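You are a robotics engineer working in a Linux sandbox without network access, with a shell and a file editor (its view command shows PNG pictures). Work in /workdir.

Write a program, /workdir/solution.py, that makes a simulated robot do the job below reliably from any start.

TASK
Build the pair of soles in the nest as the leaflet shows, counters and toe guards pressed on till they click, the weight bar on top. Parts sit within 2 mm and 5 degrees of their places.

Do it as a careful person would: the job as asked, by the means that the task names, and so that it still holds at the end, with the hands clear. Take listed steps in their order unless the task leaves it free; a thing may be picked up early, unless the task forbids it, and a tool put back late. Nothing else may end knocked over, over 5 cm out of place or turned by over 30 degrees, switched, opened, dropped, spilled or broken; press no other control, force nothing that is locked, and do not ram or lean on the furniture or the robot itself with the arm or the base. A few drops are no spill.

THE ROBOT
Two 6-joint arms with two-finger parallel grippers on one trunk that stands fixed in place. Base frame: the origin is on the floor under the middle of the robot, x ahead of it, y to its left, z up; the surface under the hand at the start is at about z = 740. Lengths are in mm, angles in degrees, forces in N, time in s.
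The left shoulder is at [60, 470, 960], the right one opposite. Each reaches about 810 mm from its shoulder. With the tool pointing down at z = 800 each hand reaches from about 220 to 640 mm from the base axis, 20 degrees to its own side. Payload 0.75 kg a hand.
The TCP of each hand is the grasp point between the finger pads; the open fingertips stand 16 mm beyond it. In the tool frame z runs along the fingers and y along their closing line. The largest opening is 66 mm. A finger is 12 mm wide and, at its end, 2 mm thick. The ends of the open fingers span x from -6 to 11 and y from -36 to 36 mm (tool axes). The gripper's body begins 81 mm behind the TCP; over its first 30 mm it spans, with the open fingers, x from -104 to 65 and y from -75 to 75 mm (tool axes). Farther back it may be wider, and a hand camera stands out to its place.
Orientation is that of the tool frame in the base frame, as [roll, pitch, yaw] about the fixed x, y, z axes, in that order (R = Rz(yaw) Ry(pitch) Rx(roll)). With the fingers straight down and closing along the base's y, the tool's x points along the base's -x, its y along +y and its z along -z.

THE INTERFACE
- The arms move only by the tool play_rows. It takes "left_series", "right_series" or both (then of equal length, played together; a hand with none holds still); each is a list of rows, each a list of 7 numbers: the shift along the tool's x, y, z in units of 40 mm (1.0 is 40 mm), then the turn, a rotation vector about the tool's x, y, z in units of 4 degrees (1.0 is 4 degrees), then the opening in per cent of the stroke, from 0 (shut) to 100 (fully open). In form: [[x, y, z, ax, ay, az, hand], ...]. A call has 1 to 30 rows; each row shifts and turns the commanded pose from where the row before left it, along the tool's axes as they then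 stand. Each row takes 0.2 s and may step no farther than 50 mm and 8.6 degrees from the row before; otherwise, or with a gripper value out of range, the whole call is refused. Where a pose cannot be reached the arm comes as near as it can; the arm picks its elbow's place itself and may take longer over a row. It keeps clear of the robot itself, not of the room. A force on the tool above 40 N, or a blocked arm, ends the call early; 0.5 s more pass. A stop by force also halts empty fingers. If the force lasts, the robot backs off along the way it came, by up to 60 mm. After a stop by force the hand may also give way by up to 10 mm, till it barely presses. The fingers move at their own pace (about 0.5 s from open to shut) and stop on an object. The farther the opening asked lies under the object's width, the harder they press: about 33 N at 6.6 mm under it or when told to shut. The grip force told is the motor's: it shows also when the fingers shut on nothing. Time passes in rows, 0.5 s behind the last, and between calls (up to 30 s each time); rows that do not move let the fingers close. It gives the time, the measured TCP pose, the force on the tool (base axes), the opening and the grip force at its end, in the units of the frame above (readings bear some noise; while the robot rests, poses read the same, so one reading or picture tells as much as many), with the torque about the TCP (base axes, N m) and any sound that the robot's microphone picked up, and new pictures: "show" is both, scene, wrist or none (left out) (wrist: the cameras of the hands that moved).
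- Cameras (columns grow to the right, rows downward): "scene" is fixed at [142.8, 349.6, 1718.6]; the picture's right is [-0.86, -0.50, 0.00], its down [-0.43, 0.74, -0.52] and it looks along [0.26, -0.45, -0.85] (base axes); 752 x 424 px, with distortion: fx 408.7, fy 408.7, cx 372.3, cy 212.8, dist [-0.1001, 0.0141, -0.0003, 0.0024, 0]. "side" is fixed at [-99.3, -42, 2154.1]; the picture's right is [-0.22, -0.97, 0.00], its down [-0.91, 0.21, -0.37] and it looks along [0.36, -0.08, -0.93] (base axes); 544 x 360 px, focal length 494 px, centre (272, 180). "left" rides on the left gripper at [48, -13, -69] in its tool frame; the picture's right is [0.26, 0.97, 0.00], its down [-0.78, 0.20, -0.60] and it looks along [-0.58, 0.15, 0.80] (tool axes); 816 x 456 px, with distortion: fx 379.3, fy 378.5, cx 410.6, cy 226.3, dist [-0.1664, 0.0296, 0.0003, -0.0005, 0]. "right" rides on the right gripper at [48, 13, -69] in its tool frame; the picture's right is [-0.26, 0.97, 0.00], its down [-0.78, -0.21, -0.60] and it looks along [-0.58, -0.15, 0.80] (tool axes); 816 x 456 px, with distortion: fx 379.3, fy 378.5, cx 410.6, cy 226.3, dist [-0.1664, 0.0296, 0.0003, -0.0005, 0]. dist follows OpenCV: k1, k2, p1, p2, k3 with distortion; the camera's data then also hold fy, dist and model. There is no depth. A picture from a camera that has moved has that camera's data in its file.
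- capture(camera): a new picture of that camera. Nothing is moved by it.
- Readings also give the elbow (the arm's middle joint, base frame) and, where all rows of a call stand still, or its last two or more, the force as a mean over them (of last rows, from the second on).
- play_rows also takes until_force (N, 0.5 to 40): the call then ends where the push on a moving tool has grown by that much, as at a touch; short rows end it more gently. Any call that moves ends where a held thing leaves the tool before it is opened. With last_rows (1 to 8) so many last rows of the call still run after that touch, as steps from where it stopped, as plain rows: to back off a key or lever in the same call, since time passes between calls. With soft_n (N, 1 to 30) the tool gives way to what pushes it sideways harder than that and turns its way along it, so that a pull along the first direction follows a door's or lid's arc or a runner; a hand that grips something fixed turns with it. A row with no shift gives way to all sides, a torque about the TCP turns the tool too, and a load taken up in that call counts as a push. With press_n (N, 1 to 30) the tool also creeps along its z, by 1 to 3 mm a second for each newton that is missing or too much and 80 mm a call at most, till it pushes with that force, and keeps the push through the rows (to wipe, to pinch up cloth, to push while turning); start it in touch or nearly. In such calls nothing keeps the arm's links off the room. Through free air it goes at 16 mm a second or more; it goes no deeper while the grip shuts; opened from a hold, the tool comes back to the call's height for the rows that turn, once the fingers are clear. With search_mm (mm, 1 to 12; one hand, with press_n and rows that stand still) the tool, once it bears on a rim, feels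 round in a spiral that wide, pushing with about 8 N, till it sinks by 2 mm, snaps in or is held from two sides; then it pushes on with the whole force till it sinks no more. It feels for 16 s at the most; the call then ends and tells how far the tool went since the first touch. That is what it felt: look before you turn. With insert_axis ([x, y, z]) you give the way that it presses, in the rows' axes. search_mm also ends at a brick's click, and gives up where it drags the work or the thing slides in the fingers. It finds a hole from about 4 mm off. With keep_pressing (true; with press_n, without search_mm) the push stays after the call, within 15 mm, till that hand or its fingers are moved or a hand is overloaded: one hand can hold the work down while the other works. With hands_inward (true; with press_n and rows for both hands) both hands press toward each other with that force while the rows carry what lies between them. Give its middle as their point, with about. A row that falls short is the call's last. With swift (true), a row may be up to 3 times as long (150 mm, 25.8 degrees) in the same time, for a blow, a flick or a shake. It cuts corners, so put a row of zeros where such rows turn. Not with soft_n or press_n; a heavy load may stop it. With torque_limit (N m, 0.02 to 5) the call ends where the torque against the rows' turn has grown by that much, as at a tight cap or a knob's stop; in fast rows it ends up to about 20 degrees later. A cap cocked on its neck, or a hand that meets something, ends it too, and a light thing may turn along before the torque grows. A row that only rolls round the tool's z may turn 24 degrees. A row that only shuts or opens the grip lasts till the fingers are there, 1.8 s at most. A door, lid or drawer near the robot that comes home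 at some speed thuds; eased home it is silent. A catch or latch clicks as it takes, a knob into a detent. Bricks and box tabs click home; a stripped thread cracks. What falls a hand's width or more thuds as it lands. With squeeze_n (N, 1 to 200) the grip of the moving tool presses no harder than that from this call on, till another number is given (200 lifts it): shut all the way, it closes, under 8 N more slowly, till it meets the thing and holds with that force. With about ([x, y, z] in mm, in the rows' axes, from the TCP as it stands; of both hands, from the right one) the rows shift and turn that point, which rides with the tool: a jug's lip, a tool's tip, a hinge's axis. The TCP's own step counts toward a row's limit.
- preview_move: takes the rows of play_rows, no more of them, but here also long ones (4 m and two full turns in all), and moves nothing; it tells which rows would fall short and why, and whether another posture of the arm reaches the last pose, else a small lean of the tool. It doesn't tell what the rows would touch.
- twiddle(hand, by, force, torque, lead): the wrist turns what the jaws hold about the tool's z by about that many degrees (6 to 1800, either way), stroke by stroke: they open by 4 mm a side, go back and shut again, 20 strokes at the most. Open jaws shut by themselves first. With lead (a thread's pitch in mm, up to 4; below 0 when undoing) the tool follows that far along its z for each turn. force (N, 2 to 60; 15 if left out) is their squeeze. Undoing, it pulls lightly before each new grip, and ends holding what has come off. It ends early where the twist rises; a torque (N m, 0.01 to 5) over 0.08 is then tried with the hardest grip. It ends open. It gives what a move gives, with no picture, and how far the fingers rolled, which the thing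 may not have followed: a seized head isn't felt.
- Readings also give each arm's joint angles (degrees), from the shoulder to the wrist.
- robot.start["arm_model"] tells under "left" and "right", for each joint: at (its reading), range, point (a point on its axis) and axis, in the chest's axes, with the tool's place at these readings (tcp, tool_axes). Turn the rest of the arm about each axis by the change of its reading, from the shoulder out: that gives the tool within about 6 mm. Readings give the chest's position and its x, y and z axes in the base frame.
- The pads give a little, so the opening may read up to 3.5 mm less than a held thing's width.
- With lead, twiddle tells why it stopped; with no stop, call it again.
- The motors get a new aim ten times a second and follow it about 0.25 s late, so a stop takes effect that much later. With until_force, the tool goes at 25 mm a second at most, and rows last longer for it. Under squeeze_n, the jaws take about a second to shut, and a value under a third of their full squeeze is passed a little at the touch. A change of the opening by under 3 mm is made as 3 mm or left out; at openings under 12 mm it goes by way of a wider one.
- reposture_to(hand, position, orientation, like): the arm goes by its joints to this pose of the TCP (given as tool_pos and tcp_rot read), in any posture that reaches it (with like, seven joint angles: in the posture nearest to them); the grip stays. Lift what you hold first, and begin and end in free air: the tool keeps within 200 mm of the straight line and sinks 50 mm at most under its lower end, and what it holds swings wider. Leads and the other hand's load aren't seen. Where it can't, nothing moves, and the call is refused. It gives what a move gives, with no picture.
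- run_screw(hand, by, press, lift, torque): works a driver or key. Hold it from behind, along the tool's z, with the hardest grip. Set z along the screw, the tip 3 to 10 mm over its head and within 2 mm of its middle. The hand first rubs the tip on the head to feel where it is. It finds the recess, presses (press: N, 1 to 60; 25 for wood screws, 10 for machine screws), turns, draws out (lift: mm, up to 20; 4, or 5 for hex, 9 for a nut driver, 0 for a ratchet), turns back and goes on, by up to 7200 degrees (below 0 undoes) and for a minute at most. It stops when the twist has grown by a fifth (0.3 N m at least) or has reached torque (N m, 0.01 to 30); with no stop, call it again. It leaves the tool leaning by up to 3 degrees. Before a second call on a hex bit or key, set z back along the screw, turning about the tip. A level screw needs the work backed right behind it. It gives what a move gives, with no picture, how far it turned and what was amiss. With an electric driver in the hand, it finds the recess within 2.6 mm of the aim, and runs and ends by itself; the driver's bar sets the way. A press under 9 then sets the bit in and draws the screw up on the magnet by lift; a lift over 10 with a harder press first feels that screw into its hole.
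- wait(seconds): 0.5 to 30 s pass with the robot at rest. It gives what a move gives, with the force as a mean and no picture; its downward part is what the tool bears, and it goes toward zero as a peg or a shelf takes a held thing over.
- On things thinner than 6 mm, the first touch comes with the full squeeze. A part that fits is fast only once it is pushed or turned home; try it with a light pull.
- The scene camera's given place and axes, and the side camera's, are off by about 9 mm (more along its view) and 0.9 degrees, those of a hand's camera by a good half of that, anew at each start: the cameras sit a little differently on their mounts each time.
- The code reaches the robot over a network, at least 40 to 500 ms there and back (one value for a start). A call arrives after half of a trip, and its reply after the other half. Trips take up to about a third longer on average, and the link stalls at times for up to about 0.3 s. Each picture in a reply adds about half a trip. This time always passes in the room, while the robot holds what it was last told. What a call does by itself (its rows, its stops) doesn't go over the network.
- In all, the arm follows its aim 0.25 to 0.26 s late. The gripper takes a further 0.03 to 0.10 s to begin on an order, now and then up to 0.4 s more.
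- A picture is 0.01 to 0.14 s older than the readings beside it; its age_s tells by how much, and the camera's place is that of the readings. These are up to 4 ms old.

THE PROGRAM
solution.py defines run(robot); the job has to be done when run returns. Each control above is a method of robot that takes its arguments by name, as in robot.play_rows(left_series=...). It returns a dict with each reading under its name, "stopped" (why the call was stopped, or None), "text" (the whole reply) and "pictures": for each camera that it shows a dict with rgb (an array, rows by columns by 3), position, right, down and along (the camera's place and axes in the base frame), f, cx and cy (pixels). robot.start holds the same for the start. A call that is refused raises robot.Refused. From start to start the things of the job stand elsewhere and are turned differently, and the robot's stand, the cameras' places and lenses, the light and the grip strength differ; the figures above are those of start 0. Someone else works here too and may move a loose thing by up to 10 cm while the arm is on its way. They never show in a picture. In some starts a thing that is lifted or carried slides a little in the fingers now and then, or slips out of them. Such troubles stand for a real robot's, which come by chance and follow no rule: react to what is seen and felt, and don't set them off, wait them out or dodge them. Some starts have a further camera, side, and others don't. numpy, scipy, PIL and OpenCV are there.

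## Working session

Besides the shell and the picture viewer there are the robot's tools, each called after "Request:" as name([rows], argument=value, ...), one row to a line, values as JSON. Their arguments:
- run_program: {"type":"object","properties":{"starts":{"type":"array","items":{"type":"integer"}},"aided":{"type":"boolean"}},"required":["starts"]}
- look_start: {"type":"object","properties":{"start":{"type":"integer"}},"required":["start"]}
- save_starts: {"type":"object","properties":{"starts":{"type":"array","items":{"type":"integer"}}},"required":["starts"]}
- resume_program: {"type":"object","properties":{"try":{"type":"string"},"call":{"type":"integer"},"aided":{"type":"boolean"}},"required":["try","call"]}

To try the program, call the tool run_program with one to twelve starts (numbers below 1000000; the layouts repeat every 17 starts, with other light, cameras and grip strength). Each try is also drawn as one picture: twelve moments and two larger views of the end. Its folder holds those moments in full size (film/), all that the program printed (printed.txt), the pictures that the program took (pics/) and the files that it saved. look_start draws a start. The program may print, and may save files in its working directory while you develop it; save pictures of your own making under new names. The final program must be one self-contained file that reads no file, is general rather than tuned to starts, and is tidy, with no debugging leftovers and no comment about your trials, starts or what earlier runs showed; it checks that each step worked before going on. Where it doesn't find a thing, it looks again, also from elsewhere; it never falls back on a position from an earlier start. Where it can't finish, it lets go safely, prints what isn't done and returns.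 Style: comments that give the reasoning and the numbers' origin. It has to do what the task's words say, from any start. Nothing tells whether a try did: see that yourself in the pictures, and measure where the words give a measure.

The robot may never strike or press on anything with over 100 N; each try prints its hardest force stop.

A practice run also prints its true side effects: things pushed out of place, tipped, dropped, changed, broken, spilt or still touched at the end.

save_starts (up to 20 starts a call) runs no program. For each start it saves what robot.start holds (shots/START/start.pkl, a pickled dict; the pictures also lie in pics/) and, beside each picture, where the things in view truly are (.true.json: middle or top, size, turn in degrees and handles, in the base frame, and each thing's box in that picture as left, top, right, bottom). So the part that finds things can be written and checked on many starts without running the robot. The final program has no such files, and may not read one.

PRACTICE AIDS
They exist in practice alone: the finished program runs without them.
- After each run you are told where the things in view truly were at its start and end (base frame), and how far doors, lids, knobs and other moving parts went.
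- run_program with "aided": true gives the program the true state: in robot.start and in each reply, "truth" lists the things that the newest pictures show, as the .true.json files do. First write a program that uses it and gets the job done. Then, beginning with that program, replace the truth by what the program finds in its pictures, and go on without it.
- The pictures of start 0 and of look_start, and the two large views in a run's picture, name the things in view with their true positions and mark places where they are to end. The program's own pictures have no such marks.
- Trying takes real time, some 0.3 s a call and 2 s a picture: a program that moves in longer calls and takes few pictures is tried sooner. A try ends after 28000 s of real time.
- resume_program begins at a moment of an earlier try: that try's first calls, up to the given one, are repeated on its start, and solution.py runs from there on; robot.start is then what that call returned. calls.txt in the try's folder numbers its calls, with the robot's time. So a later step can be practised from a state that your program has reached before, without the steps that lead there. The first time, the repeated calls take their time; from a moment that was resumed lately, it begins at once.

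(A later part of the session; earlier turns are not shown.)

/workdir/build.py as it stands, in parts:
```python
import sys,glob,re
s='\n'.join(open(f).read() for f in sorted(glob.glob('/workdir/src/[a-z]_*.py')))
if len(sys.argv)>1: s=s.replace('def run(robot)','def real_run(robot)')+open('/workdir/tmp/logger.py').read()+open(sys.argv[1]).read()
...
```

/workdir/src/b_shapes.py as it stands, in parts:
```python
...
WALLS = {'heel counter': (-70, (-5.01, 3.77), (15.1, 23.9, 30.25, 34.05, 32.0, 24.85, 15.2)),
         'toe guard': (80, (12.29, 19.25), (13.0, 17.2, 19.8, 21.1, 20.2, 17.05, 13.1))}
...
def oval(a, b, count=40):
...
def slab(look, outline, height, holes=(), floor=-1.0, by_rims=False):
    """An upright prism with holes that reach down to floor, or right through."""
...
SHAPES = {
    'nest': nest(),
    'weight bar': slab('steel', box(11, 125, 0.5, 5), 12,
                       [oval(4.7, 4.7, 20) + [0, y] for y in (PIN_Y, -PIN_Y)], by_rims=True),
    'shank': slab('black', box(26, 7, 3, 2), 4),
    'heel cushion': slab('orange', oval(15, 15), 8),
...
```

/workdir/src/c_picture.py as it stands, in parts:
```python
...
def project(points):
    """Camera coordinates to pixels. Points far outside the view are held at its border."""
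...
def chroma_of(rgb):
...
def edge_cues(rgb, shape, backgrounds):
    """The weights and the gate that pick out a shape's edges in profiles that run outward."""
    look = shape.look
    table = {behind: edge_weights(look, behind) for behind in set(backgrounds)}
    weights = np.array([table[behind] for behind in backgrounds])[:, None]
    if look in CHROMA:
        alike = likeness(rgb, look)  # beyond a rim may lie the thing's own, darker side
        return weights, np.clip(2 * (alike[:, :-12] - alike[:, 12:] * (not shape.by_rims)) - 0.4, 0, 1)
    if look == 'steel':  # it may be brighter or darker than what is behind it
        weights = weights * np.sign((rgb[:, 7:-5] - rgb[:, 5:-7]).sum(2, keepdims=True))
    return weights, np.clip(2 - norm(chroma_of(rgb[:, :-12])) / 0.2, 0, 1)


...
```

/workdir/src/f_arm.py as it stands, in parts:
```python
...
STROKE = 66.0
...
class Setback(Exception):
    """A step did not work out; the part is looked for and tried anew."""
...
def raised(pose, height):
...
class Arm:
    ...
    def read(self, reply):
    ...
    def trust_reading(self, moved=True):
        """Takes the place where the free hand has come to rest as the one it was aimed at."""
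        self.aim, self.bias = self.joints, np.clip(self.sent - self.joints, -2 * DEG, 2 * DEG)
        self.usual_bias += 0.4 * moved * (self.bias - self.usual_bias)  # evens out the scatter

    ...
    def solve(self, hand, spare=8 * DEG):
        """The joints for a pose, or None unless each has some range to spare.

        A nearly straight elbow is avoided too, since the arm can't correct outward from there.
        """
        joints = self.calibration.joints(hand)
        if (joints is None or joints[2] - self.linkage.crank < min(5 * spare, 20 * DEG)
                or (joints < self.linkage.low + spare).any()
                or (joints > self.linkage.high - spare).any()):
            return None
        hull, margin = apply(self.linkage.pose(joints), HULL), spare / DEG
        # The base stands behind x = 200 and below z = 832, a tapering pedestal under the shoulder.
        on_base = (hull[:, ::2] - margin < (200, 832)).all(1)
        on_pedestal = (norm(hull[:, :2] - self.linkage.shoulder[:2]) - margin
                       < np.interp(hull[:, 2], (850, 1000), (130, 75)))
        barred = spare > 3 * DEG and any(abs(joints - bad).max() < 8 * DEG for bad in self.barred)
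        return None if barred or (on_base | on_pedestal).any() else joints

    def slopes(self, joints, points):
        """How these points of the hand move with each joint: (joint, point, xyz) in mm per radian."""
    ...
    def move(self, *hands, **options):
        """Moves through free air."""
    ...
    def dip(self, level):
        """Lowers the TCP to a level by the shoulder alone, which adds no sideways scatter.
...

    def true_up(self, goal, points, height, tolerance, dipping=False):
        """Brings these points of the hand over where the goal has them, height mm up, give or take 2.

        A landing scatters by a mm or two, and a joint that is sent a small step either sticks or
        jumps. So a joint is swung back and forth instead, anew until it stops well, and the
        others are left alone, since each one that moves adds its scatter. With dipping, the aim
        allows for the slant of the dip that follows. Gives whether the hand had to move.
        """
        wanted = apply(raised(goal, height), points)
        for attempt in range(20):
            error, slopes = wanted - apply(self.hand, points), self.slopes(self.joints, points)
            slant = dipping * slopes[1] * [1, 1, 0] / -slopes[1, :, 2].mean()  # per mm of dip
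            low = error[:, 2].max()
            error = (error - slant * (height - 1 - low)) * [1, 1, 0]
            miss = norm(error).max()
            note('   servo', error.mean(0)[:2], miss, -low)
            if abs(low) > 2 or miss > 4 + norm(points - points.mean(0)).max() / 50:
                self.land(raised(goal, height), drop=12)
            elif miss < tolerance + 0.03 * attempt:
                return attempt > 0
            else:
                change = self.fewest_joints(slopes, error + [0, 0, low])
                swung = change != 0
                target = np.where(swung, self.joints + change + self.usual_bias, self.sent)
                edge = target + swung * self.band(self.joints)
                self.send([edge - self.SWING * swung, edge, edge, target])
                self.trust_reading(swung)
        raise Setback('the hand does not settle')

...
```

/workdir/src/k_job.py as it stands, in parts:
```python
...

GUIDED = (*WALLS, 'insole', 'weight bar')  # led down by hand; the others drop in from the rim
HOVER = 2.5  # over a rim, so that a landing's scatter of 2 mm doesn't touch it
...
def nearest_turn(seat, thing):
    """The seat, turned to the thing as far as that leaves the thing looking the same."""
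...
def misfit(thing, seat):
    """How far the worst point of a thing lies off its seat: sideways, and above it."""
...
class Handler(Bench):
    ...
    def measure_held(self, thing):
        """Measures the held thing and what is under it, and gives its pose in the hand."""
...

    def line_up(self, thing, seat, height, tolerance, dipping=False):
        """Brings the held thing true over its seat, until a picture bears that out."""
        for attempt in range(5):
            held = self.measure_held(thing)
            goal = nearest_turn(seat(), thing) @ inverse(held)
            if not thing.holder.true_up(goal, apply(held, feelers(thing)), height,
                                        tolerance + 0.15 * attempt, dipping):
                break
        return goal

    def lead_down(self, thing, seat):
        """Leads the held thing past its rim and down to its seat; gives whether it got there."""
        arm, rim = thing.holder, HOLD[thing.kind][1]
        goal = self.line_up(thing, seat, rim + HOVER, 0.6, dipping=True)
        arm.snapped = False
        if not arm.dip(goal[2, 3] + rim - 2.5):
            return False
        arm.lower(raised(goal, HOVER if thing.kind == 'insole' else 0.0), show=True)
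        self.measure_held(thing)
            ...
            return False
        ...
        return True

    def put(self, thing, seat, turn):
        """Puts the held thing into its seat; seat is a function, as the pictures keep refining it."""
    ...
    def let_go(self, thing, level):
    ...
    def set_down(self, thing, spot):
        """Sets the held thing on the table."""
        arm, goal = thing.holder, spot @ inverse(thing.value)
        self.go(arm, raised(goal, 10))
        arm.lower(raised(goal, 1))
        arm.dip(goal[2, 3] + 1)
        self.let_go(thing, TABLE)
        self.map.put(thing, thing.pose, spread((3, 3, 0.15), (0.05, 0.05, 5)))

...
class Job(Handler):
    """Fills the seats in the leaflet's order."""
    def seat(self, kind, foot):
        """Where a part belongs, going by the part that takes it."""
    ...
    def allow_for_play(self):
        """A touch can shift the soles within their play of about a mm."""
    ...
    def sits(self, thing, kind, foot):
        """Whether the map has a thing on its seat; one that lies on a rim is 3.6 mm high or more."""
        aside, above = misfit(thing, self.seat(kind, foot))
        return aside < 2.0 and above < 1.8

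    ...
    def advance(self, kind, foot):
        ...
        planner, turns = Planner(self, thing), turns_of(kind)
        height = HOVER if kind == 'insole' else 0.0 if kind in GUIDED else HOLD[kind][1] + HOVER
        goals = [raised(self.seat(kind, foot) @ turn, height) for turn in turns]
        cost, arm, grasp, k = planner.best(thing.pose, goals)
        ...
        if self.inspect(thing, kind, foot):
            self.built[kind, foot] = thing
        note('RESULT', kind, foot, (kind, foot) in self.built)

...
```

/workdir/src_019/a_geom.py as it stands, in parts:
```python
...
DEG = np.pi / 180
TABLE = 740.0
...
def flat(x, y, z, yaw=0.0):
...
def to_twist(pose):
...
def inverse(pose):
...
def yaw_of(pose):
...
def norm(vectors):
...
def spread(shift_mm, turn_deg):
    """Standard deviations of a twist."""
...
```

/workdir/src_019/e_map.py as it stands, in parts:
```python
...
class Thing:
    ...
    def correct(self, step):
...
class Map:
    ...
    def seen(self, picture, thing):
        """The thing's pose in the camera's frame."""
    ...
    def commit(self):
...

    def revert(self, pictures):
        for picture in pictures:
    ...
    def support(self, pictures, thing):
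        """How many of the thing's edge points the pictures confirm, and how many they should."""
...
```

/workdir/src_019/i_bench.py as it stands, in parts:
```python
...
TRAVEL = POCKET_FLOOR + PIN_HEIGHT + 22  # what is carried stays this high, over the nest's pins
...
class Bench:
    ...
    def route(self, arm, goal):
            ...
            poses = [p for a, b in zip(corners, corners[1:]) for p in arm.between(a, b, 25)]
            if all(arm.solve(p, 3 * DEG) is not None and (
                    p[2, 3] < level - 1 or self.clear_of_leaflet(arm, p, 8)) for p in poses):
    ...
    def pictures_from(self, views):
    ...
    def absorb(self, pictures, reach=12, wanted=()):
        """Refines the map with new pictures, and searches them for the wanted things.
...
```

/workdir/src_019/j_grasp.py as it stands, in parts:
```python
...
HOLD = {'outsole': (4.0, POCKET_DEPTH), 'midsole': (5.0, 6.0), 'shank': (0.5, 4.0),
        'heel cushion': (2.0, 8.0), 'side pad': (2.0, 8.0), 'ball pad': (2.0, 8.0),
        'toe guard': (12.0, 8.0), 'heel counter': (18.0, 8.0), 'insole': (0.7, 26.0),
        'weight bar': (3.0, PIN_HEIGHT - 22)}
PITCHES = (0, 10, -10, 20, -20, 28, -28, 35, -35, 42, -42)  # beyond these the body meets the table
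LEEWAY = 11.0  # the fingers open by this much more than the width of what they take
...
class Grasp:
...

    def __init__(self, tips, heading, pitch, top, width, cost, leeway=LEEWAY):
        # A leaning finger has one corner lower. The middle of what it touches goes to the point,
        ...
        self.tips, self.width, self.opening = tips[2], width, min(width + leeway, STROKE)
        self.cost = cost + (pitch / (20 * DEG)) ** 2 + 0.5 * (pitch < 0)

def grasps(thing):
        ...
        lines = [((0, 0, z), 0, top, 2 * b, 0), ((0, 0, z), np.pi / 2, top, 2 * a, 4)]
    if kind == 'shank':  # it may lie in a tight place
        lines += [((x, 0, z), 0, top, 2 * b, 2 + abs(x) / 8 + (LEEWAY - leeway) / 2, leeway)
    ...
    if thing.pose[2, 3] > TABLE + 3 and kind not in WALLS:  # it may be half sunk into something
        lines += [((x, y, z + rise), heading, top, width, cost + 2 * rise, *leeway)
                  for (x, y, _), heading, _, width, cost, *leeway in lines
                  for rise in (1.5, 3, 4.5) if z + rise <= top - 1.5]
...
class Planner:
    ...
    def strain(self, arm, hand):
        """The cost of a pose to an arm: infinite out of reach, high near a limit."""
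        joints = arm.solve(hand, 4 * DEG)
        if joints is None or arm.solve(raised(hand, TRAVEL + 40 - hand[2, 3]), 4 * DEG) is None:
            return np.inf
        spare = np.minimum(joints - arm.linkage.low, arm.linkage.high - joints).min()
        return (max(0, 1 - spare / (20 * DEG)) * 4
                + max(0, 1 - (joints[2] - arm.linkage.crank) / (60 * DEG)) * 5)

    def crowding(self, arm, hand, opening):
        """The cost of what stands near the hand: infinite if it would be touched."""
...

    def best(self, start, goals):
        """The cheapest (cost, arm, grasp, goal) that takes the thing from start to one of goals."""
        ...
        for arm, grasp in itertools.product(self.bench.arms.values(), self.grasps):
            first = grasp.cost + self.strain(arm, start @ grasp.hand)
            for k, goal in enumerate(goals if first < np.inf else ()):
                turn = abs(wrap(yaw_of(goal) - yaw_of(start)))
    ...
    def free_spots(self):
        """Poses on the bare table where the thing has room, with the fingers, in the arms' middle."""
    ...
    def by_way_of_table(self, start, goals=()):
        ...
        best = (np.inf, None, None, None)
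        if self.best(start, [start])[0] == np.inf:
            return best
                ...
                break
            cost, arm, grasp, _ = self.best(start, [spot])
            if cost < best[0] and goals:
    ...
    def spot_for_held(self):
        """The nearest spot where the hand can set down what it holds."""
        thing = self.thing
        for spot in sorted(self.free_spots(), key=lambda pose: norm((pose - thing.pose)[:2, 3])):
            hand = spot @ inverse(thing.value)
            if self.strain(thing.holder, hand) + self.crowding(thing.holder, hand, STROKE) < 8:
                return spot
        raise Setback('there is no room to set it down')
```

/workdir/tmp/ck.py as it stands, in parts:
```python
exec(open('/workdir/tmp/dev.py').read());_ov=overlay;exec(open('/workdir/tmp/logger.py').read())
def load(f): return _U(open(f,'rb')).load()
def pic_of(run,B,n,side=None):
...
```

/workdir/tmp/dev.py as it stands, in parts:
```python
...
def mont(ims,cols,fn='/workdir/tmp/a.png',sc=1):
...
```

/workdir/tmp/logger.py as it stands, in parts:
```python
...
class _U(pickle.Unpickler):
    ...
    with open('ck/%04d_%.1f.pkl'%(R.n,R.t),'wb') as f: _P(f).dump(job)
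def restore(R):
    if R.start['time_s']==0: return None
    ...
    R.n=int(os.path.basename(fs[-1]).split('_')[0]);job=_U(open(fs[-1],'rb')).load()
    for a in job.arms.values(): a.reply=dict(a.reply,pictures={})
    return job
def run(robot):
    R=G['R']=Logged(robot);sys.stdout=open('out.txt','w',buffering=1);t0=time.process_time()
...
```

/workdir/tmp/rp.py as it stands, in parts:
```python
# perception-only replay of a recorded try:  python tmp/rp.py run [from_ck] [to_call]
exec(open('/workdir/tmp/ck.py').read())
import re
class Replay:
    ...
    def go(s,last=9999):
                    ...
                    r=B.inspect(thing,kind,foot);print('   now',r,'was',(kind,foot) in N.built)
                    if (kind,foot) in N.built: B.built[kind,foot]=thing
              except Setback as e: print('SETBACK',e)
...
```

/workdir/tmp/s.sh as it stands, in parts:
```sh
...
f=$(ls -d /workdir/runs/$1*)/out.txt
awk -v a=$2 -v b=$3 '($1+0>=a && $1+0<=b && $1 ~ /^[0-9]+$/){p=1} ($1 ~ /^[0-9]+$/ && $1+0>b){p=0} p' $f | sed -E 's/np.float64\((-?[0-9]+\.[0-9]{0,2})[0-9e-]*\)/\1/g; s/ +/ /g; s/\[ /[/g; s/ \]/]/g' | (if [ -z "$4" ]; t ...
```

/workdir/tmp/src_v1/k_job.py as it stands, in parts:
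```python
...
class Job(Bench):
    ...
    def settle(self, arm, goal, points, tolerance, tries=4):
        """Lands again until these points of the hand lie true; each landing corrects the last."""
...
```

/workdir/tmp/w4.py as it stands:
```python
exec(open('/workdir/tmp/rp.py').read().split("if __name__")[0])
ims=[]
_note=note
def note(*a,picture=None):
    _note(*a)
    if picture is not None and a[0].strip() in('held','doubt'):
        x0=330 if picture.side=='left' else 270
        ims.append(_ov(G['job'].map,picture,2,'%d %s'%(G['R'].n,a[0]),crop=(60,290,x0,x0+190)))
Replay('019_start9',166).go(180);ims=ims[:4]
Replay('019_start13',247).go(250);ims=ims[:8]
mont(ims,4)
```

View /workdir/tmp/a.png

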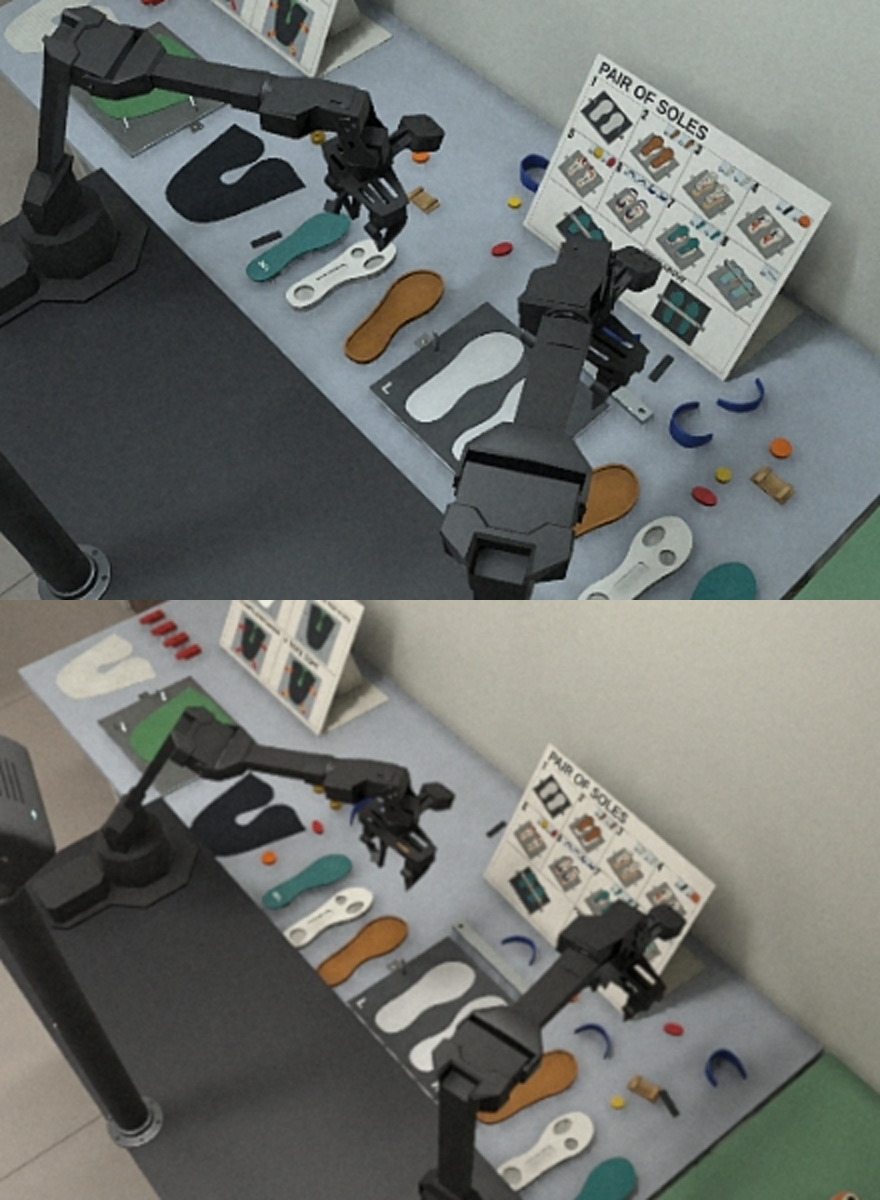

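```bash
cd /workdir && python - <<'E'
def sub(p,*pairs):
    p='/workdir/src/'+p;s=open(p).read()
    for a,b in zip(pairs[::2],pairs[1::2]):
        assert s.count(a)==1,(p,a,s.count(a));s=s.replace(a,b)
    open(p,'w').write(s)
sub('c_picture.py','''    return weights, np.clip(2 - norm(chroma_of(rgb[:, :-12])) / 0.2, 0, 1)
''','''    gate = np.clip(2 - norm(chroma_of(rgb[:, :-12])) / 0.2, 0, 1)
    if look == 'black':  # its edge is the first rise, though a recess's rim beyond may be stronger
        grey = rgb[:, :-12, 1] + 6
        risen = np.maximum.accumulate(grey / np.minimum.accumulate(grey, 1), 1)
        gate *= np.clip((1.35 - risen) / 0.15, 0, 1)
    return weights, gate
''')
sub('e_map.py','''    def revert(self, pictures):''','''    def settle(self, thing, level):
        """Takes it as known that a thing lies flat on a level, which corrects the rest as well."""
        slot, pose = self.slots[thing][2:5], thing.pose
        off = to_twist(inverse(flat(*pose[:2, 3], level, yaw_of(pose))) @ pose)[2:5]
        gain = self.covariance[:, slot] @ np.linalg.inv(
            self.covariance[np.ix_(slot, slot)] + np.diag(spread(0.15, 0.05)[2:5] ** 2))
        for node, own in self.slots.items():
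            node.correct(-gain[own] @ off)
        self.posterior = self.covariance - gain @ self.covariance[slot]
        self.commit()

    def revert(self, pictures):''')
sub('f_arm.py','barred = spare > 3 * DEG and','barred = spare > 2 * DEG and',
'''        self.aim, self.bias = self.joints,''','''        if self.push > 14:  # in free air, friction shows as up to 7 N
            raise Setback('the hand bears on something')
        self.aim, self.bias = self.joints,''',
'def true_up(self, goal, points, height, tolerance, dipping=False):','def true_up(self, goal, points, height, tolerance, dip=0.0):',
'''With dipping, the aim
        allows for the slant of the dip that follows. Gives whether the hand had to move.''','''The aim allows for
        the slant of a dip by that many mm that is to follow. Gives whether the hand had to move.''',
'slant = dipping * slopes[1]','slant = (dip > 0) * slopes[1]','slant * (height - 1 - low)','slant * (dip - low)')
sub('i_bench.py','arm.solve(p, 3 * DEG) is not None','arm.solve(p, 1.5 * DEG) is not None')
sub('j_grasp.py',
'''PITCHES = (0, 10, -10, 20, -20, 28, -28, 35, -35, 42, -42)  # beyond these the body meets the table''',
'''PITCHES = (0, 10, -10, 20, -20, 28, -28, 35, -35, 42, -42, 47, 52)  # till the body meets the table''',
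'''top, width, cost, leeway=LEEWAY):''','''top, width, cost, leeway=LEEWAY, askew=False):''',
'''        self.cost = cost +''','''        self.askew = askew  # the thing may turn as the fingers shut, so this only serves to fetch it
        self.cost = cost +''',
'''    if kind == 'shank':  # it may lie''','''    if kind in ('shank', 'ball pad'):
        lines += [((0, 0, z), turn * DEG, top, 2 * b, 12 + abs(turn) / 5, LEEWAY + abs(turn) / 3, True)
                  for turn in (-35, -18, 18, 35)]
    if kind == 'shank':  # it may lie''',
'''cost + 2 * rise, *leeway)
                  for (x, y, _), heading, _, width, cost, *leeway in lines''','''cost + 2 * rise, *rest)
                  for (x, y, _), heading, _, width, cost, *rest in lines''',
'''        joints = arm.solve(hand, 4 * DEG)
        if joints is None or arm.solve(raised(hand, TRAVEL + 40 - hand[2, 3]), 4 * DEG) is None:''',
'''        joints = arm.solve(hand, 2.5 * DEG)
        if joints is None or arm.solve(raised(hand, TRAVEL + 40 - hand[2, 3]), 2.5 * DEG) is None:''',
'''        return (max(0, 1 - spare / (20 * DEG)) * 4
''','''        return (max(0, 1 - spare / (20 * DEG)) * 4 + 5 * (arm.solve(hand, 4 * DEG) is None)
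''',
'''    def best(self, start, goals):''','''    def best(self, start, goals, exact=True):''',
'''            first = grasp.cost + self.strain(arm, start @ grasp.hand)
''','''            first = np.inf if exact and grasp.askew else grasp.cost + self.strain(arm, start @ grasp.hand)
''',
'self.best(start, [start])[0] == np.inf','self.best(start, [start], exact=False)[0] == np.inf',
'self.best(start, [spot])','self.best(start, [spot], exact=False)',
'''        """The nearest spot where the hand can set down what it holds."""
        thing = self.thing
        for spot in sorted(self.free_spots(), key=lambda pose: norm((pose - thing.pose)[:2, 3])):
            hand = spot @ inverse(thing.value)
            if self.strain(thing.holder, hand) + self.crowding(thing.holder, hand, STROKE) < 8:
                return spot
        raise Setback('there is no room to set it down')''',
'''        """A near and easy spot where the hand can set down what it holds."""
        arm, grasp, best = self.thing.holder, self.thing.grasp, (np.inf, None)
        costs = [(norm((spot - self.thing.pose)[:2, 3]) / 50 + self.strain(arm, spot @ grasp.hand), spot)
                 for spot in self.free_spots()]
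        for cost, spot in sorted(costs, key=lambda pair: pair[0]):
            if cost < best[0]:
                cost += self.crowding(arm, spot @ grasp.hand, grasp.opening)
                best = (cost, spot) if cost < best[0] else best
        if best[1] is None:
            raise Setback('there is no room to set it down')
        return best[1]''')
sub('k_job.py',
'''GUIDED = (*WALLS, 'insole', 'weight bar')''','''GUIDED = (*WALLS, 'midsole', 'insole', 'weight bar')''',
'def line_up(self, thing, seat, height, tolerance, dipping=False):','def line_up(self, thing, seat, height, tolerance, dip=0.0):',
'0.15 * attempt, dipping)','0.15 * attempt, dip)',
'''rim + HOVER, 0.6, dipping=True)
        arm.snapped = False
        if not arm.dip(goal[2, 3] + rim - 2.5):
            return False
''','''rim + HOVER, 0.45 if thing.kind == 'midsole' else 0.6, HOVER)
        arm.snapped = False
        if not arm.dip(goal[2, 3] + rim - 3):
            return False
        if thing.kind == 'midsole':  # the fingers can't follow it into the outsole
            self.measure_held(thing)
            note('  down', misfit(thing, seat()), arm.push)
            return misfit(thing, seat())[1] < rim - 0.5
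''',
'''        arm, goal = thing.holder, spot @ inverse(thing.value)
''','''        arm, goal = thing.holder, spot @ thing.grasp.hand
''',
'''        self.let_go(thing, TABLE)
        self.map.put(thing, thing.pose, spread''','''        self.let_go(thing, TABLE)
        self.map.put(thing, thing.pose, spread''',
'''        aside, above = misfit(thing, self.seat(kind, foot))
        return aside < 2.0 and above < 1.8''','''        seat = self.seat(kind, foot)
        aside, above = misfit(thing, seat)
        return norm((thing.pose - seat)[:2, 3]) < 1.6 and aside < 3.0 and above < 1.8''',
'''            self.built[kind, foot] = thing
''','''            self.map.settle(thing, self.seat(kind, foot)[2, 3])
            self.built[kind, foot] = thing
''',
'''        height = HOVER if kind == 'insole' else 0.0 if kind in GUIDED else HOLD[kind][1] + HOVER
''','''        height = {'insole': HOVER, 'midsole': 3.0}.get(kind, (kind not in GUIDED) * (HOLD[kind][1] + HOVER))
''')
s=open('/workdir/tmp/logger.py').read()
s=s.replace("    for a in job.arms.values(): a.reply=dict(a.reply,pictures={})\n","    for a in job.arms.values(): a.reply=dict(a.reply,pictures={})\n    upgrade(job)\n")
s=s.replace("def restore(R):","def upgrade(job):\n    for a in job.arms.values(): a.__dict__.setdefault('barred',[])\n    return job\ndef restore(R):")
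open('/workdir/tmp/logger.py','w').write(s)
s=open('/workdir/tmp/ck.py').read().replace("return _U(open(f,'rb')).load()","return upgrade(_U(open(f,'rb')).load())");open('/workdir/tmp/ck.py','w').write(s)
s=open('/workdir/tmp/rp.py').read().replace("B.built[kind,foot]=thing","B.map.settle(thing,B.seat(kind,foot)[2,3]);B.built[kind,foot]=thing");open('/workdir/tmp/rp.py','w').write(s)
E
python tmp/w4.py | grep -E "held|doubt" | cut -c1-120; python tmp/rp.py 019_start5 0 451 > tmp/q1.txt; grep -E "^--|view|held|after|now|SETB|fill" tmp/q1.txt| sed -E 's/np.float64//g; s/ +/ /g' | cut -c1-90 | sed -n '/shank/,$p' | head -90
```

```text
 172   492  held (37, 42) [ 0.85 -0.19 -0.17  1.4   0.67 -0.22] 12.9 [-0.05 -0.23  0.04  0.04 -0.03 -0.  ]
 178   502  held (42, 42) [ 0.09  0.01 -0.15  0.29 -0.01 -0.02] 12.9 [-0.04 -0.26 -0.11  0.03 -0.05 -0.08]
 180   505  held (37, 42) [-0.52  0.03 -0.09 -0.48  0.43  0.24] 12.9 [-0.04  0.01  0.    0.05 -0.08 -0.05]
 183   509  held (42, 42) [ 0.58 -0.01  0.    0.01  1.47 -0.26] 12.9 [ 0.1  -0.21  0.11  0.04 -0.08 -0.08]
 257   676  held (42, 42) [ 1.03 -0.21 -0.19  0.31  0.57 -0.05] 12.8 [-0.14 -0.14 -0.21 -0.07 -0.02 -0.03]
 264   686  held (42, 42) [-0.47 -0.14 -0.28  0.37 -0.27 -0.07] 12.8 [-0.27 -0.11 -0.18 -0.01  0.01  0.  ]
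 269   696  held (41, 42) [ 0.34  0.07 -0.04  0.75  0.71  0.  ] 12.8 [-0.05 -0.26 -0.09 -0.1   0.03  0.02]
 271   698  held (41, 42) [ 0.02  0.05 -0.05  0.43  0.11 -0.09] 12.8 [-0.08 -0.34 -0.14 -0.01 -0.05  0.04]
-- shank left shank
 156 488 view (51, 51) [ 0.03 0.14 -0. -0.39 0.01 0.01] [562.38 403.55 739.75]
 157 491 view (66, 70) [ 0.42 -0.09 -0.04 1.52 -0.06 0.06] [562.54 403.95 739.7 ]
 165 511 held (44, 46) [ 0.07 0.11 -0.09 -0.08 -0.19 0.14] 12.9 [ 0.19 -0.11 0.03 0.05 0.0
 170 521 held (43, 46) [ 0.21 0.15 -0.23 0.4 -0.4 0.02] 12.9 [ 0.17 -0.06 -0.04 0.05 0.09 
 175 540 fill 1.0 0.0
 175 540 fill 1.0 0.0
 now True was True
-- shank right shank
 176 547 view (68, 70) [ 0.26 0.05 -0.05 1.07 0.09 -0.15] [ 548.84 -498.61 739.49]
 177 550 view (68, 70) [ 0.33 -0.11 -0.07 0.25 0.25 0.03] [ 548.95 -498.29 739.41]
 182 563 held (40, 43) [-0.37 -0.16 0.04 -0.06 -0.51 0.28] 12.9 [ 0.14 0.23 -0.12 0.1 0.04
 190 577 held (43, 43) [ 0.46 -0.09 -0.08 -0.17 0.92 -0.26] 12.9 [ 0.05 0.08 -0.24 0.05 0.
 192 580 held (43, 43) [ 0.03 -0.06 -0.08 -0.2 -0.04 -0. ] 12.9 [ 0.21 0.18 -0.17 0.08 0.0
 194 583 held (43, 43) [ 0.03 0.04 -0.04 -0.08 0.19 -0.07] 12.9 [-0.07 0.13 -0.23 0.03 0.0
 196 586 held (36, 43) [-0.09 -0.05 -0.04 -0.01 -0.61 0.13] 12.9 [-0.1 0.19 0.08 0.07 0.05
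 200 599 fill 1.0 0.0
 200 599 fill 1.0 0.0
 now True was True
-- heel cushion left heel cushion
 202 610 view (35, 40) [-0.1 0.11 -0.01 -0. 0. -3.69] [507.57 152.37 740.01]
 203 613 view (36, 40) [ 0.35 -0.08 -0.01 -0. 0. -5.34] [507.88 152.18 740. ]
 208 626 held (29, 29) [ 0.12 -0.1 0.07 -0.05 2.15 -0.36] 28.2 [ 0.17 -0.35 0.08 0.05 -0.0
 213 635 held (23, 29) [-0. 0. 0.08 0.34 0.3 -0.07] 28.2 [-0.16 -0.08 -0.16 0. -0.05 -0.02
 218 655 fill 1.0 0.0
 218 655 fill 1.0 0.0
 now True was True
-- heel cushion right heel cushion
 219 660 view (33, 40) [ 0.21 0.03 -0.01 -0. -0. -4.95] [ 493.65 -399.54 739.98]
 220 663 view (36, 40) [-0.02 0.03 -0.01 0. 0. -2.65] [ 493.64 -399.51 739.96]
 226 678 held (28, 29) [ 0.22 -0.06 -0.19 0.42 0.49 -0.4 ] 28.2 [ 0.22 0.11 -0.14 0.04 -0.
 229 683 held (27, 29) [ 0.05 -0.02 0.03 -0.28 0.77 -0.27] 28.2 [ 0.12 0.32 0.05 0.04 -0.0
 233 696 fill 1.0 0.0
 233 696 fill 1.0 0.0
 now True was True
-- side pad left side pad
 235 705 view (36, 36) [ 0.07 -0.04 -0.01 -0. -0. 5.9 ] [557.64 176.7 739.91]
 236 708 view (40, 40) [-0.05 0.02 -0. 0. 0. 2.07] [557.59 176.69 739.9 ]
 242 723 held (28, 28) [-0. 0.56 0.01 1.41 0.36 -0.21] 19.4 [ 0.26 -0.08 0.22 -0.04 -0.03 
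 249 736 held (28, 28) [-0.06 0.07 0.11 0.45 -0.15 -0.05] 19.4 [ 0.31 -0.24 0.16 -0.06 -0.
 253 749 fill 1.0 0.0
 253 749 fill 1.0 0.0
 now True was True
-- side pad right side pad
 255 758 view (34, 40) [-0.17 0.46 0.01 -0. -0. -0.07] [ 445.48 -490.23 739.91]
 256 761 view (39, 40) [ 0.24 -0.39 -0.01 0. -0. -0.05] [ 445.48 -490.69 739.9 ]
 261 774 held (26, 26) [ 0.69 -0.14 0.16 -0.68 2.71 0.41] 19.4 [-0.05 0.03 0.03 0.03 -0.06
 265 781 held (26, 26) [ 0.05 -0.05 0.09 -0.18 0.14 -0.27] 19.4 [-0.55 0.04 -0.21 0.03 -0.
 269 794 fill 1.0 0.0
 269 794 fill 1.0 0.0
 now True was True
-- ball pad left ball pad
 271 805 view (14, 14) [-0.33 -0.22 -0. -0. -0. -0.02] [654.99 149.93 739.91]
 272 808 view (40, 40) [ 0.75 0.33 -0.04 -0. 0.01 -0.96] [655.8 149.79 739.87]
 277 821 held (17, 17) [-1.38 -0.08 -0.53 0.75 -0.43 -0.24] 19.4 [ 0.11 -0.15 0.12 0.04 0.
 287 840 held (15, 17) [-0.13 0.01 0.07 0.22 0.11 -0.11] 19.4 [ 0.22 -0.2 0.16 0.02 -0.03 
 292 860 fill 1.0 0.0
 292 860 fill 1.0 0.0
 now True was True
-- ball pad right ball pad
 293 866 view (34, 40) [ 0.02 0.07 -0.01 -0. -0. 0.17] [ 626.25 -487.32 739.89]
 294 869 view (37, 40) [-0.06 -0.15 -0.02 -0. -0. 0.16] [ 626.38 -487.23 739.87]
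 299 882 held (29, 29) [ 2.3 -0.03 -0.72 -1.32 -2.11 -0.42] 19.4 [-0.02 0.16 0. 0.06 0.01 
 302 887 held (29, 29) [ 0. -0.03 0.04 -0.44 -0.24 -0. ] 19.4 [ 0.08 0.1 0.18 0.03 0.03 -0
 306 900 fill 1.0 0.0
 306 900 fill 1.0 0.0
 now True was True
-- toe guard left left toe guard
 307 905 view (28, 28) [ 0.11 -0.16 0.01 0.01 0. -0.47] [529.73 -27.22 740. ]
 308 908 view (42, 42) [-0.46 -0. 0.02 0.01 -0. -0.23] [529.28 -27.22 740.02]
 317 928 held (24, 30) [ 0.34 0.19 0.11 -0.55 0.98 -0.57] 3.4 [-0.05 -0.09 -0.05 0.01 -0.0
 327 949 held (19, 25) [-0.06 0.18 0.03 0.19 -0. 0.16] 3.4 [-0.11 0.27 -0.07 -0.02 0.06 -0
 335 965 held (20, 26) [-0.08 -0.03 0.03 0.05 0.12 0.02] 3.4 [-0.32 -0.26 0.15 0.08 -0.03 
 337 968 held (22, 28) [ 0.06 0.05 0. -0.03 -0.19 -0.01] 3.4 [-0.09 0.02 0.09 -0.02 0.03 -
 343 979 held (26, 27) [ 0.12 0.01 -0.02 0.15 0.1 -0.24] 3.7 [ 0.22 -0.12 0.26 0.05 -0.05 
 355 1006 after (160, 186) [0.73 0.39] [-0.03 0.1 -0.01 0.75 -0.42 -0.97] [404.24 -54.2 75
 now True was True
-- toe guard right right toe guard
 356 1012 view (75, 90) [ 0.12 -0.04 0.02 0. -0. 0.35] [ 608.92 -415.53 740.05]
 357 1014 view (80, 89) [ 0.19 0.09 -0. 0. -0. -0.17] [ 609.01 -415.71 740.04]
 362 1032 held (45, 54) [ 0.41 -0.28 -0.04 0.02 -0.1 -1.74] 3.4 [-0.02 -0.14 -0.05 -0.04 0
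 367 1040 held (45, 55) [-0.02 -0.05 0.08 -0.17 0.1 -0.14] 3.4 [-0.14 0.43 0.13 -0.14 -0.0
 370 1046 held (44, 54) [-0.2 0.01 -0.33 -0.2 0.34 0.41] 3.4 [ 0.08 -0.04 -0.02 -0.01 0.02
 384 1077 after (161, 172) [0.79 0.69] [-0.65 0.39 -0.29 0.97 1.65 -0.04] [ 404.1 -156.46 
 now True was True
-- heel counter left left heel counter
 386 1089 view (57, 57) [ 0.36 -0.01 -0.02 0. -0. -0.1 ] [533.71 79.78 739.78]
 387 1092 view (56, 58) [ 0.04 -0.08 -0.02 -0. -0. 0.14] [533.79 79.82 739.76]
 392 1105 held (36, 40) [-0.95 -0.33 -0.78 0.07 -0.12 -1.97] 3.4 [ 0.06 0. -0.37 -0.03 0.0
 400 1121 held (32, 40) [ 0.03 0.05 -0.04 -0.05 -0.14 -0.1 ] 3.4 [ 0.2 0.11 -0.15 -0. -0.0
```

```bash
cd /workdir && cat > tmp/w10.py <<'E'
exec(open('/workdir/tmp/rp.py').read().split("if __name__")[0])
SHAPES.update({'heel cushion': slab('orange', oval(15, 15), 8,by_rims=True),'ball pad': slab('red', oval(18, 10.5), 8,by_rims=True),'side pad': slab('yellow', oval(10.5, 10.5), 8,by_rims=True)})
def inspect(self, thing, kind, foot):
        self.allow_for_play()
        pictures = self.pictures_from(0)
        self.absorb(pictures)
        note('  after', self.map.support(pictures, thing), misfit(thing, self.seat(kind, foot)), to_twist(inverse(nearest_turn(self.seat(kind, foot), thing)) @ thing.pose) / spread(1, 1), thing.pose[:3, 3], picture=pictures[-1])
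        for p in pictures:
            c=project(self.map.seen(p,thing)[:3,3]).astype(int);ims.append(_ov(self.map,p,3,crop=(c[1]-55,c[1]+45,c[0]-55,c[0]+55)))
        return True
Job.inspect=inspect;ims=[]
Replay('019_start5',154).go(306);mont(ims,4)
E
python tmp/w10.py | grep -E "^--|view|held|after|SETB|doubt" | sed -E 's/np.float64//g; s/ +/ /g' | cut -c1-100
```

```text
-- shank left shank
 156 488 view (51, 51) [ 0.09 0.21 -0. -0.41 0.01 0.02] [562.16 403.8 739.77]
 157 491 view (66, 70) [ 0.43 -0.11 -0.04 1.45 -0.07 0.08] [562.35 404.2 739.73]
 165 511 held (44, 46) [ 0.07 0.12 -0.08 0.08 -0.16 0.15] 12.9 [ 0.19 -0.12 0.04 0.02 0.03 -0.02]
 170 521 held (44, 46) [ 0.2 0.14 -0.22 0.3 -0.41 0.02] 12.9 [ 0.15 -0.08 -0.04 0.02 0.08 0.01]
 175 540 after (135, 140) [0.29 2.17] [-0.23 -0.02 1.84 0.6 0.6 0.26] [310.47 -51.51 763.77]
-- shank right shank
 176 547 view (68, 70) [ 0.22 0.07 -0.04 0.96 0.08 -0.15] [ 548.74 -498.61 739.52]
 177 550 view (68, 70) [ 0.38 -0.06 -0.08 0.26 0.23 0.01] [ 548.81 -498.24 739.45]
 182 563 held (41, 43) [-0.37 -0.17 0.02 -0.11 -0.23 0.23] 12.9 [ 0.15 0.29 -0.06 0.11 0.02 0.02]
 190 577 held (43, 43) [ 0.37 -0.09 -0.06 -0.2 0.7 -0.22] 12.9 [ 0.04 0.12 -0.18 0.06 0.02 0.06]
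 192 580 held (43, 43) [ 0.02 -0.05 -0.07 -0.19 -0.06 0.01] 12.9 [ 0.2 0.21 -0.13 0.09 0.01 -0.02]
 194 583 held (43, 43) [ 0.03 0.04 -0.04 -0.03 0.16 -0.07] 12.9 [-0.07 0.15 -0.19 0.03 0.02 0.01]
 196 586 held (37, 43) [-0.05 -0.06 -0.05 -0.05 -0.51 0.1 ] 12.9 [-0.11 0.21 0.12 0.07 0.04 -0. ]
 200 599 after (91, 140) [0.2 2.2] [-0.04 0.03 1.45 -0.5 1.58 0.35] [ 311.04 -161.15 763.37]
-- heel cushion left heel cushion
 202 610 view (40, 40) [-0.05 0.19 -0. 0. 0. -0.23] [507.72 152.57 739.95]
 203 613 view (40, 40) [ 0.28 -0.07 -0.01 -0. 0. 0.32] [507.97 152.43 739.94]
 208 626 held (27, 28) [-0.16 -0.09 0.15 -0.91 0.45 -0.17] 28.2 [ 0.14 -0.27 0.06 0.06 -0.05 -0.1 ]
 213 635 held (27, 28) [-0.19 0.05 0.24 0.09 0.49 -0.09] 28.2 [-0.18 -0.01 -0.18 0.02 -0.06 -0.01]
 218 655 after (80, 80) [0.11 0.24] [-0.11 0.02 0.06 -0.03 0.68 0. ] [255.87 -55.9 757.65]
-- heel cushion right heel cushion
 219 660 view (40, 40) [-0.01 0.04 -0.01 -0. 0. -0.09] [ 493.61 -399.38 739.97]
 220 663 view (40, 40) [ 0.03 0.02 -0.01 0. 0. -2.46] [ 493.64 -399.37 739.96]
 226 678 held (28, 28) [-0.04 -0.12 0.05 -0.63 0.51 -0.07] 28.2 [ 0.23 0.09 -0.11 0.03 -0.02 0. ]
 229 683 held (27, 28) [-0.08 0.07 0.23 0.08 0.5 0.11] 28.2 [ 0.09 0.31 0.05 0.03 -0.03 0.02]
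 233 696 after (80, 80) [ 0.42 -0.07] [ 0.26 0.34 -0.22 0.05 -0.58 0. ] [ 256.42 -157.1 757.52]
-- side pad left side pad
 235 705 view (39, 40) [ 0.01 0.03 -0.01 -0. 0. -5.04] [557.82 176.92 739.91]
 236 708 view (39, 40) [-0.03 0.12 -0.01 -0. 0. -0.02] [557.75 177.02 739.9 ]
 242 723 held (16, 24) [-0.13 0.7 0.04 -0.56 0.04 -0.1 ] 19.4 [ 0.23 -0.14 0.12 -0.03 -0.03 0.06]
 249 736 held (17, 24) [-0.07 0.19 0.22 0.28 -0.1 -0.06] 19.4 [ 0.28 -0.29 0.08 -0.05 -0.03 0.05]
 253 749 after (80, 80) [ 0.25 -0.13] [-0.23 -0.11 -0.17 -0.18 -0.08 -0. ] [365.54 -39.44 757.46]
-- side pad right side pad
 255 758 view (40, 40) [-0.22 0.46 0.01 -0. 0. -0.05] [ 445.36 -489.97 739.88]
 256 761 view (40, 40) [ 0.27 -0.39 -0.01 0. 0. 2.84] [ 445.42 -490.44 739.87]
 261 774 held (24, 24) [ 0.56 -0.01 0.33 0.33 0.72 0.19] 19.4 [-0.03 0.04 0.03 0.02 -0.05 0.02]
 265 781 held (24, 24) [-0.02 -0.06 0.26 -0.26 -0.15 0.06] 19.4 [-0.55 0.02 -0.17 0.01 -0.19 -0.03]
 269 794 after (80, 80) [ 0.48 -0.18] [ 0.21 0.43 -0.35 0.53 -0.77 0. ] [ 366.33 -172.81 757.45]
-- ball pad left ball pad
 271 805 view (14, 14) [-0.36 -0.01 -0. -0. -0. -0.1 ] [655.3 150.18 739.94]
 272 808 view (40, 40) [ 0.13 0.21 -0.02 -0. -0.01 -0.57] [655.53 150.28 739.92]
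 277 821 doubt (0, 5)
 277 821 held (16, 20) [-3.07 -0.4 -7.35 -1.59 0.19 2.87] 19.4 [ 0.08 -0.13 0.07 0.05 0.05 -0.03]
 287 840 held (18, 20) [ 0.03 0.02 0.56 0.21 -1.32 -0.02] 19.4 [ 0.17 -0.21 0.15 0.03 -0.01 -0.03]
 292 860 after (80, 80) [0.68 0.05] [-0.4 -0.41 -0.13 -0.17 0.56 0.39] [374.35 -71.59 757.63]
-- ball pad right ball pad
 293 866 view (40, 40) [ 0.08 0.01 -0.01 0. -0. -0.09] [ 626.03 -487.07 739.93]
 294 869 view (40, 40) [-0.03 -0.18 -0.01 0. -0. 0.32] [ 626.15 -486.94 739.92]
 299 882 held (26, 29) [ 2.6 0.03 -0.6 0.63 -0.39 -0.24] 19.4 [-0.01 0.19 -0.01 0.05 0.02 -0.01]
 302 887 held (28, 28) [ 0.03 0.03 0.12 0.24 -0.28 0.14] 19.4 [ 0.09 0.1 0.15 0.02 0.03 -0.04]
 306 900 after (80, 80) [ 0.65 -0.05] [-0.01 0.46 -0.17 -0.18 0.37 -0.61] [ 374.79 -141.43 757.69]
```

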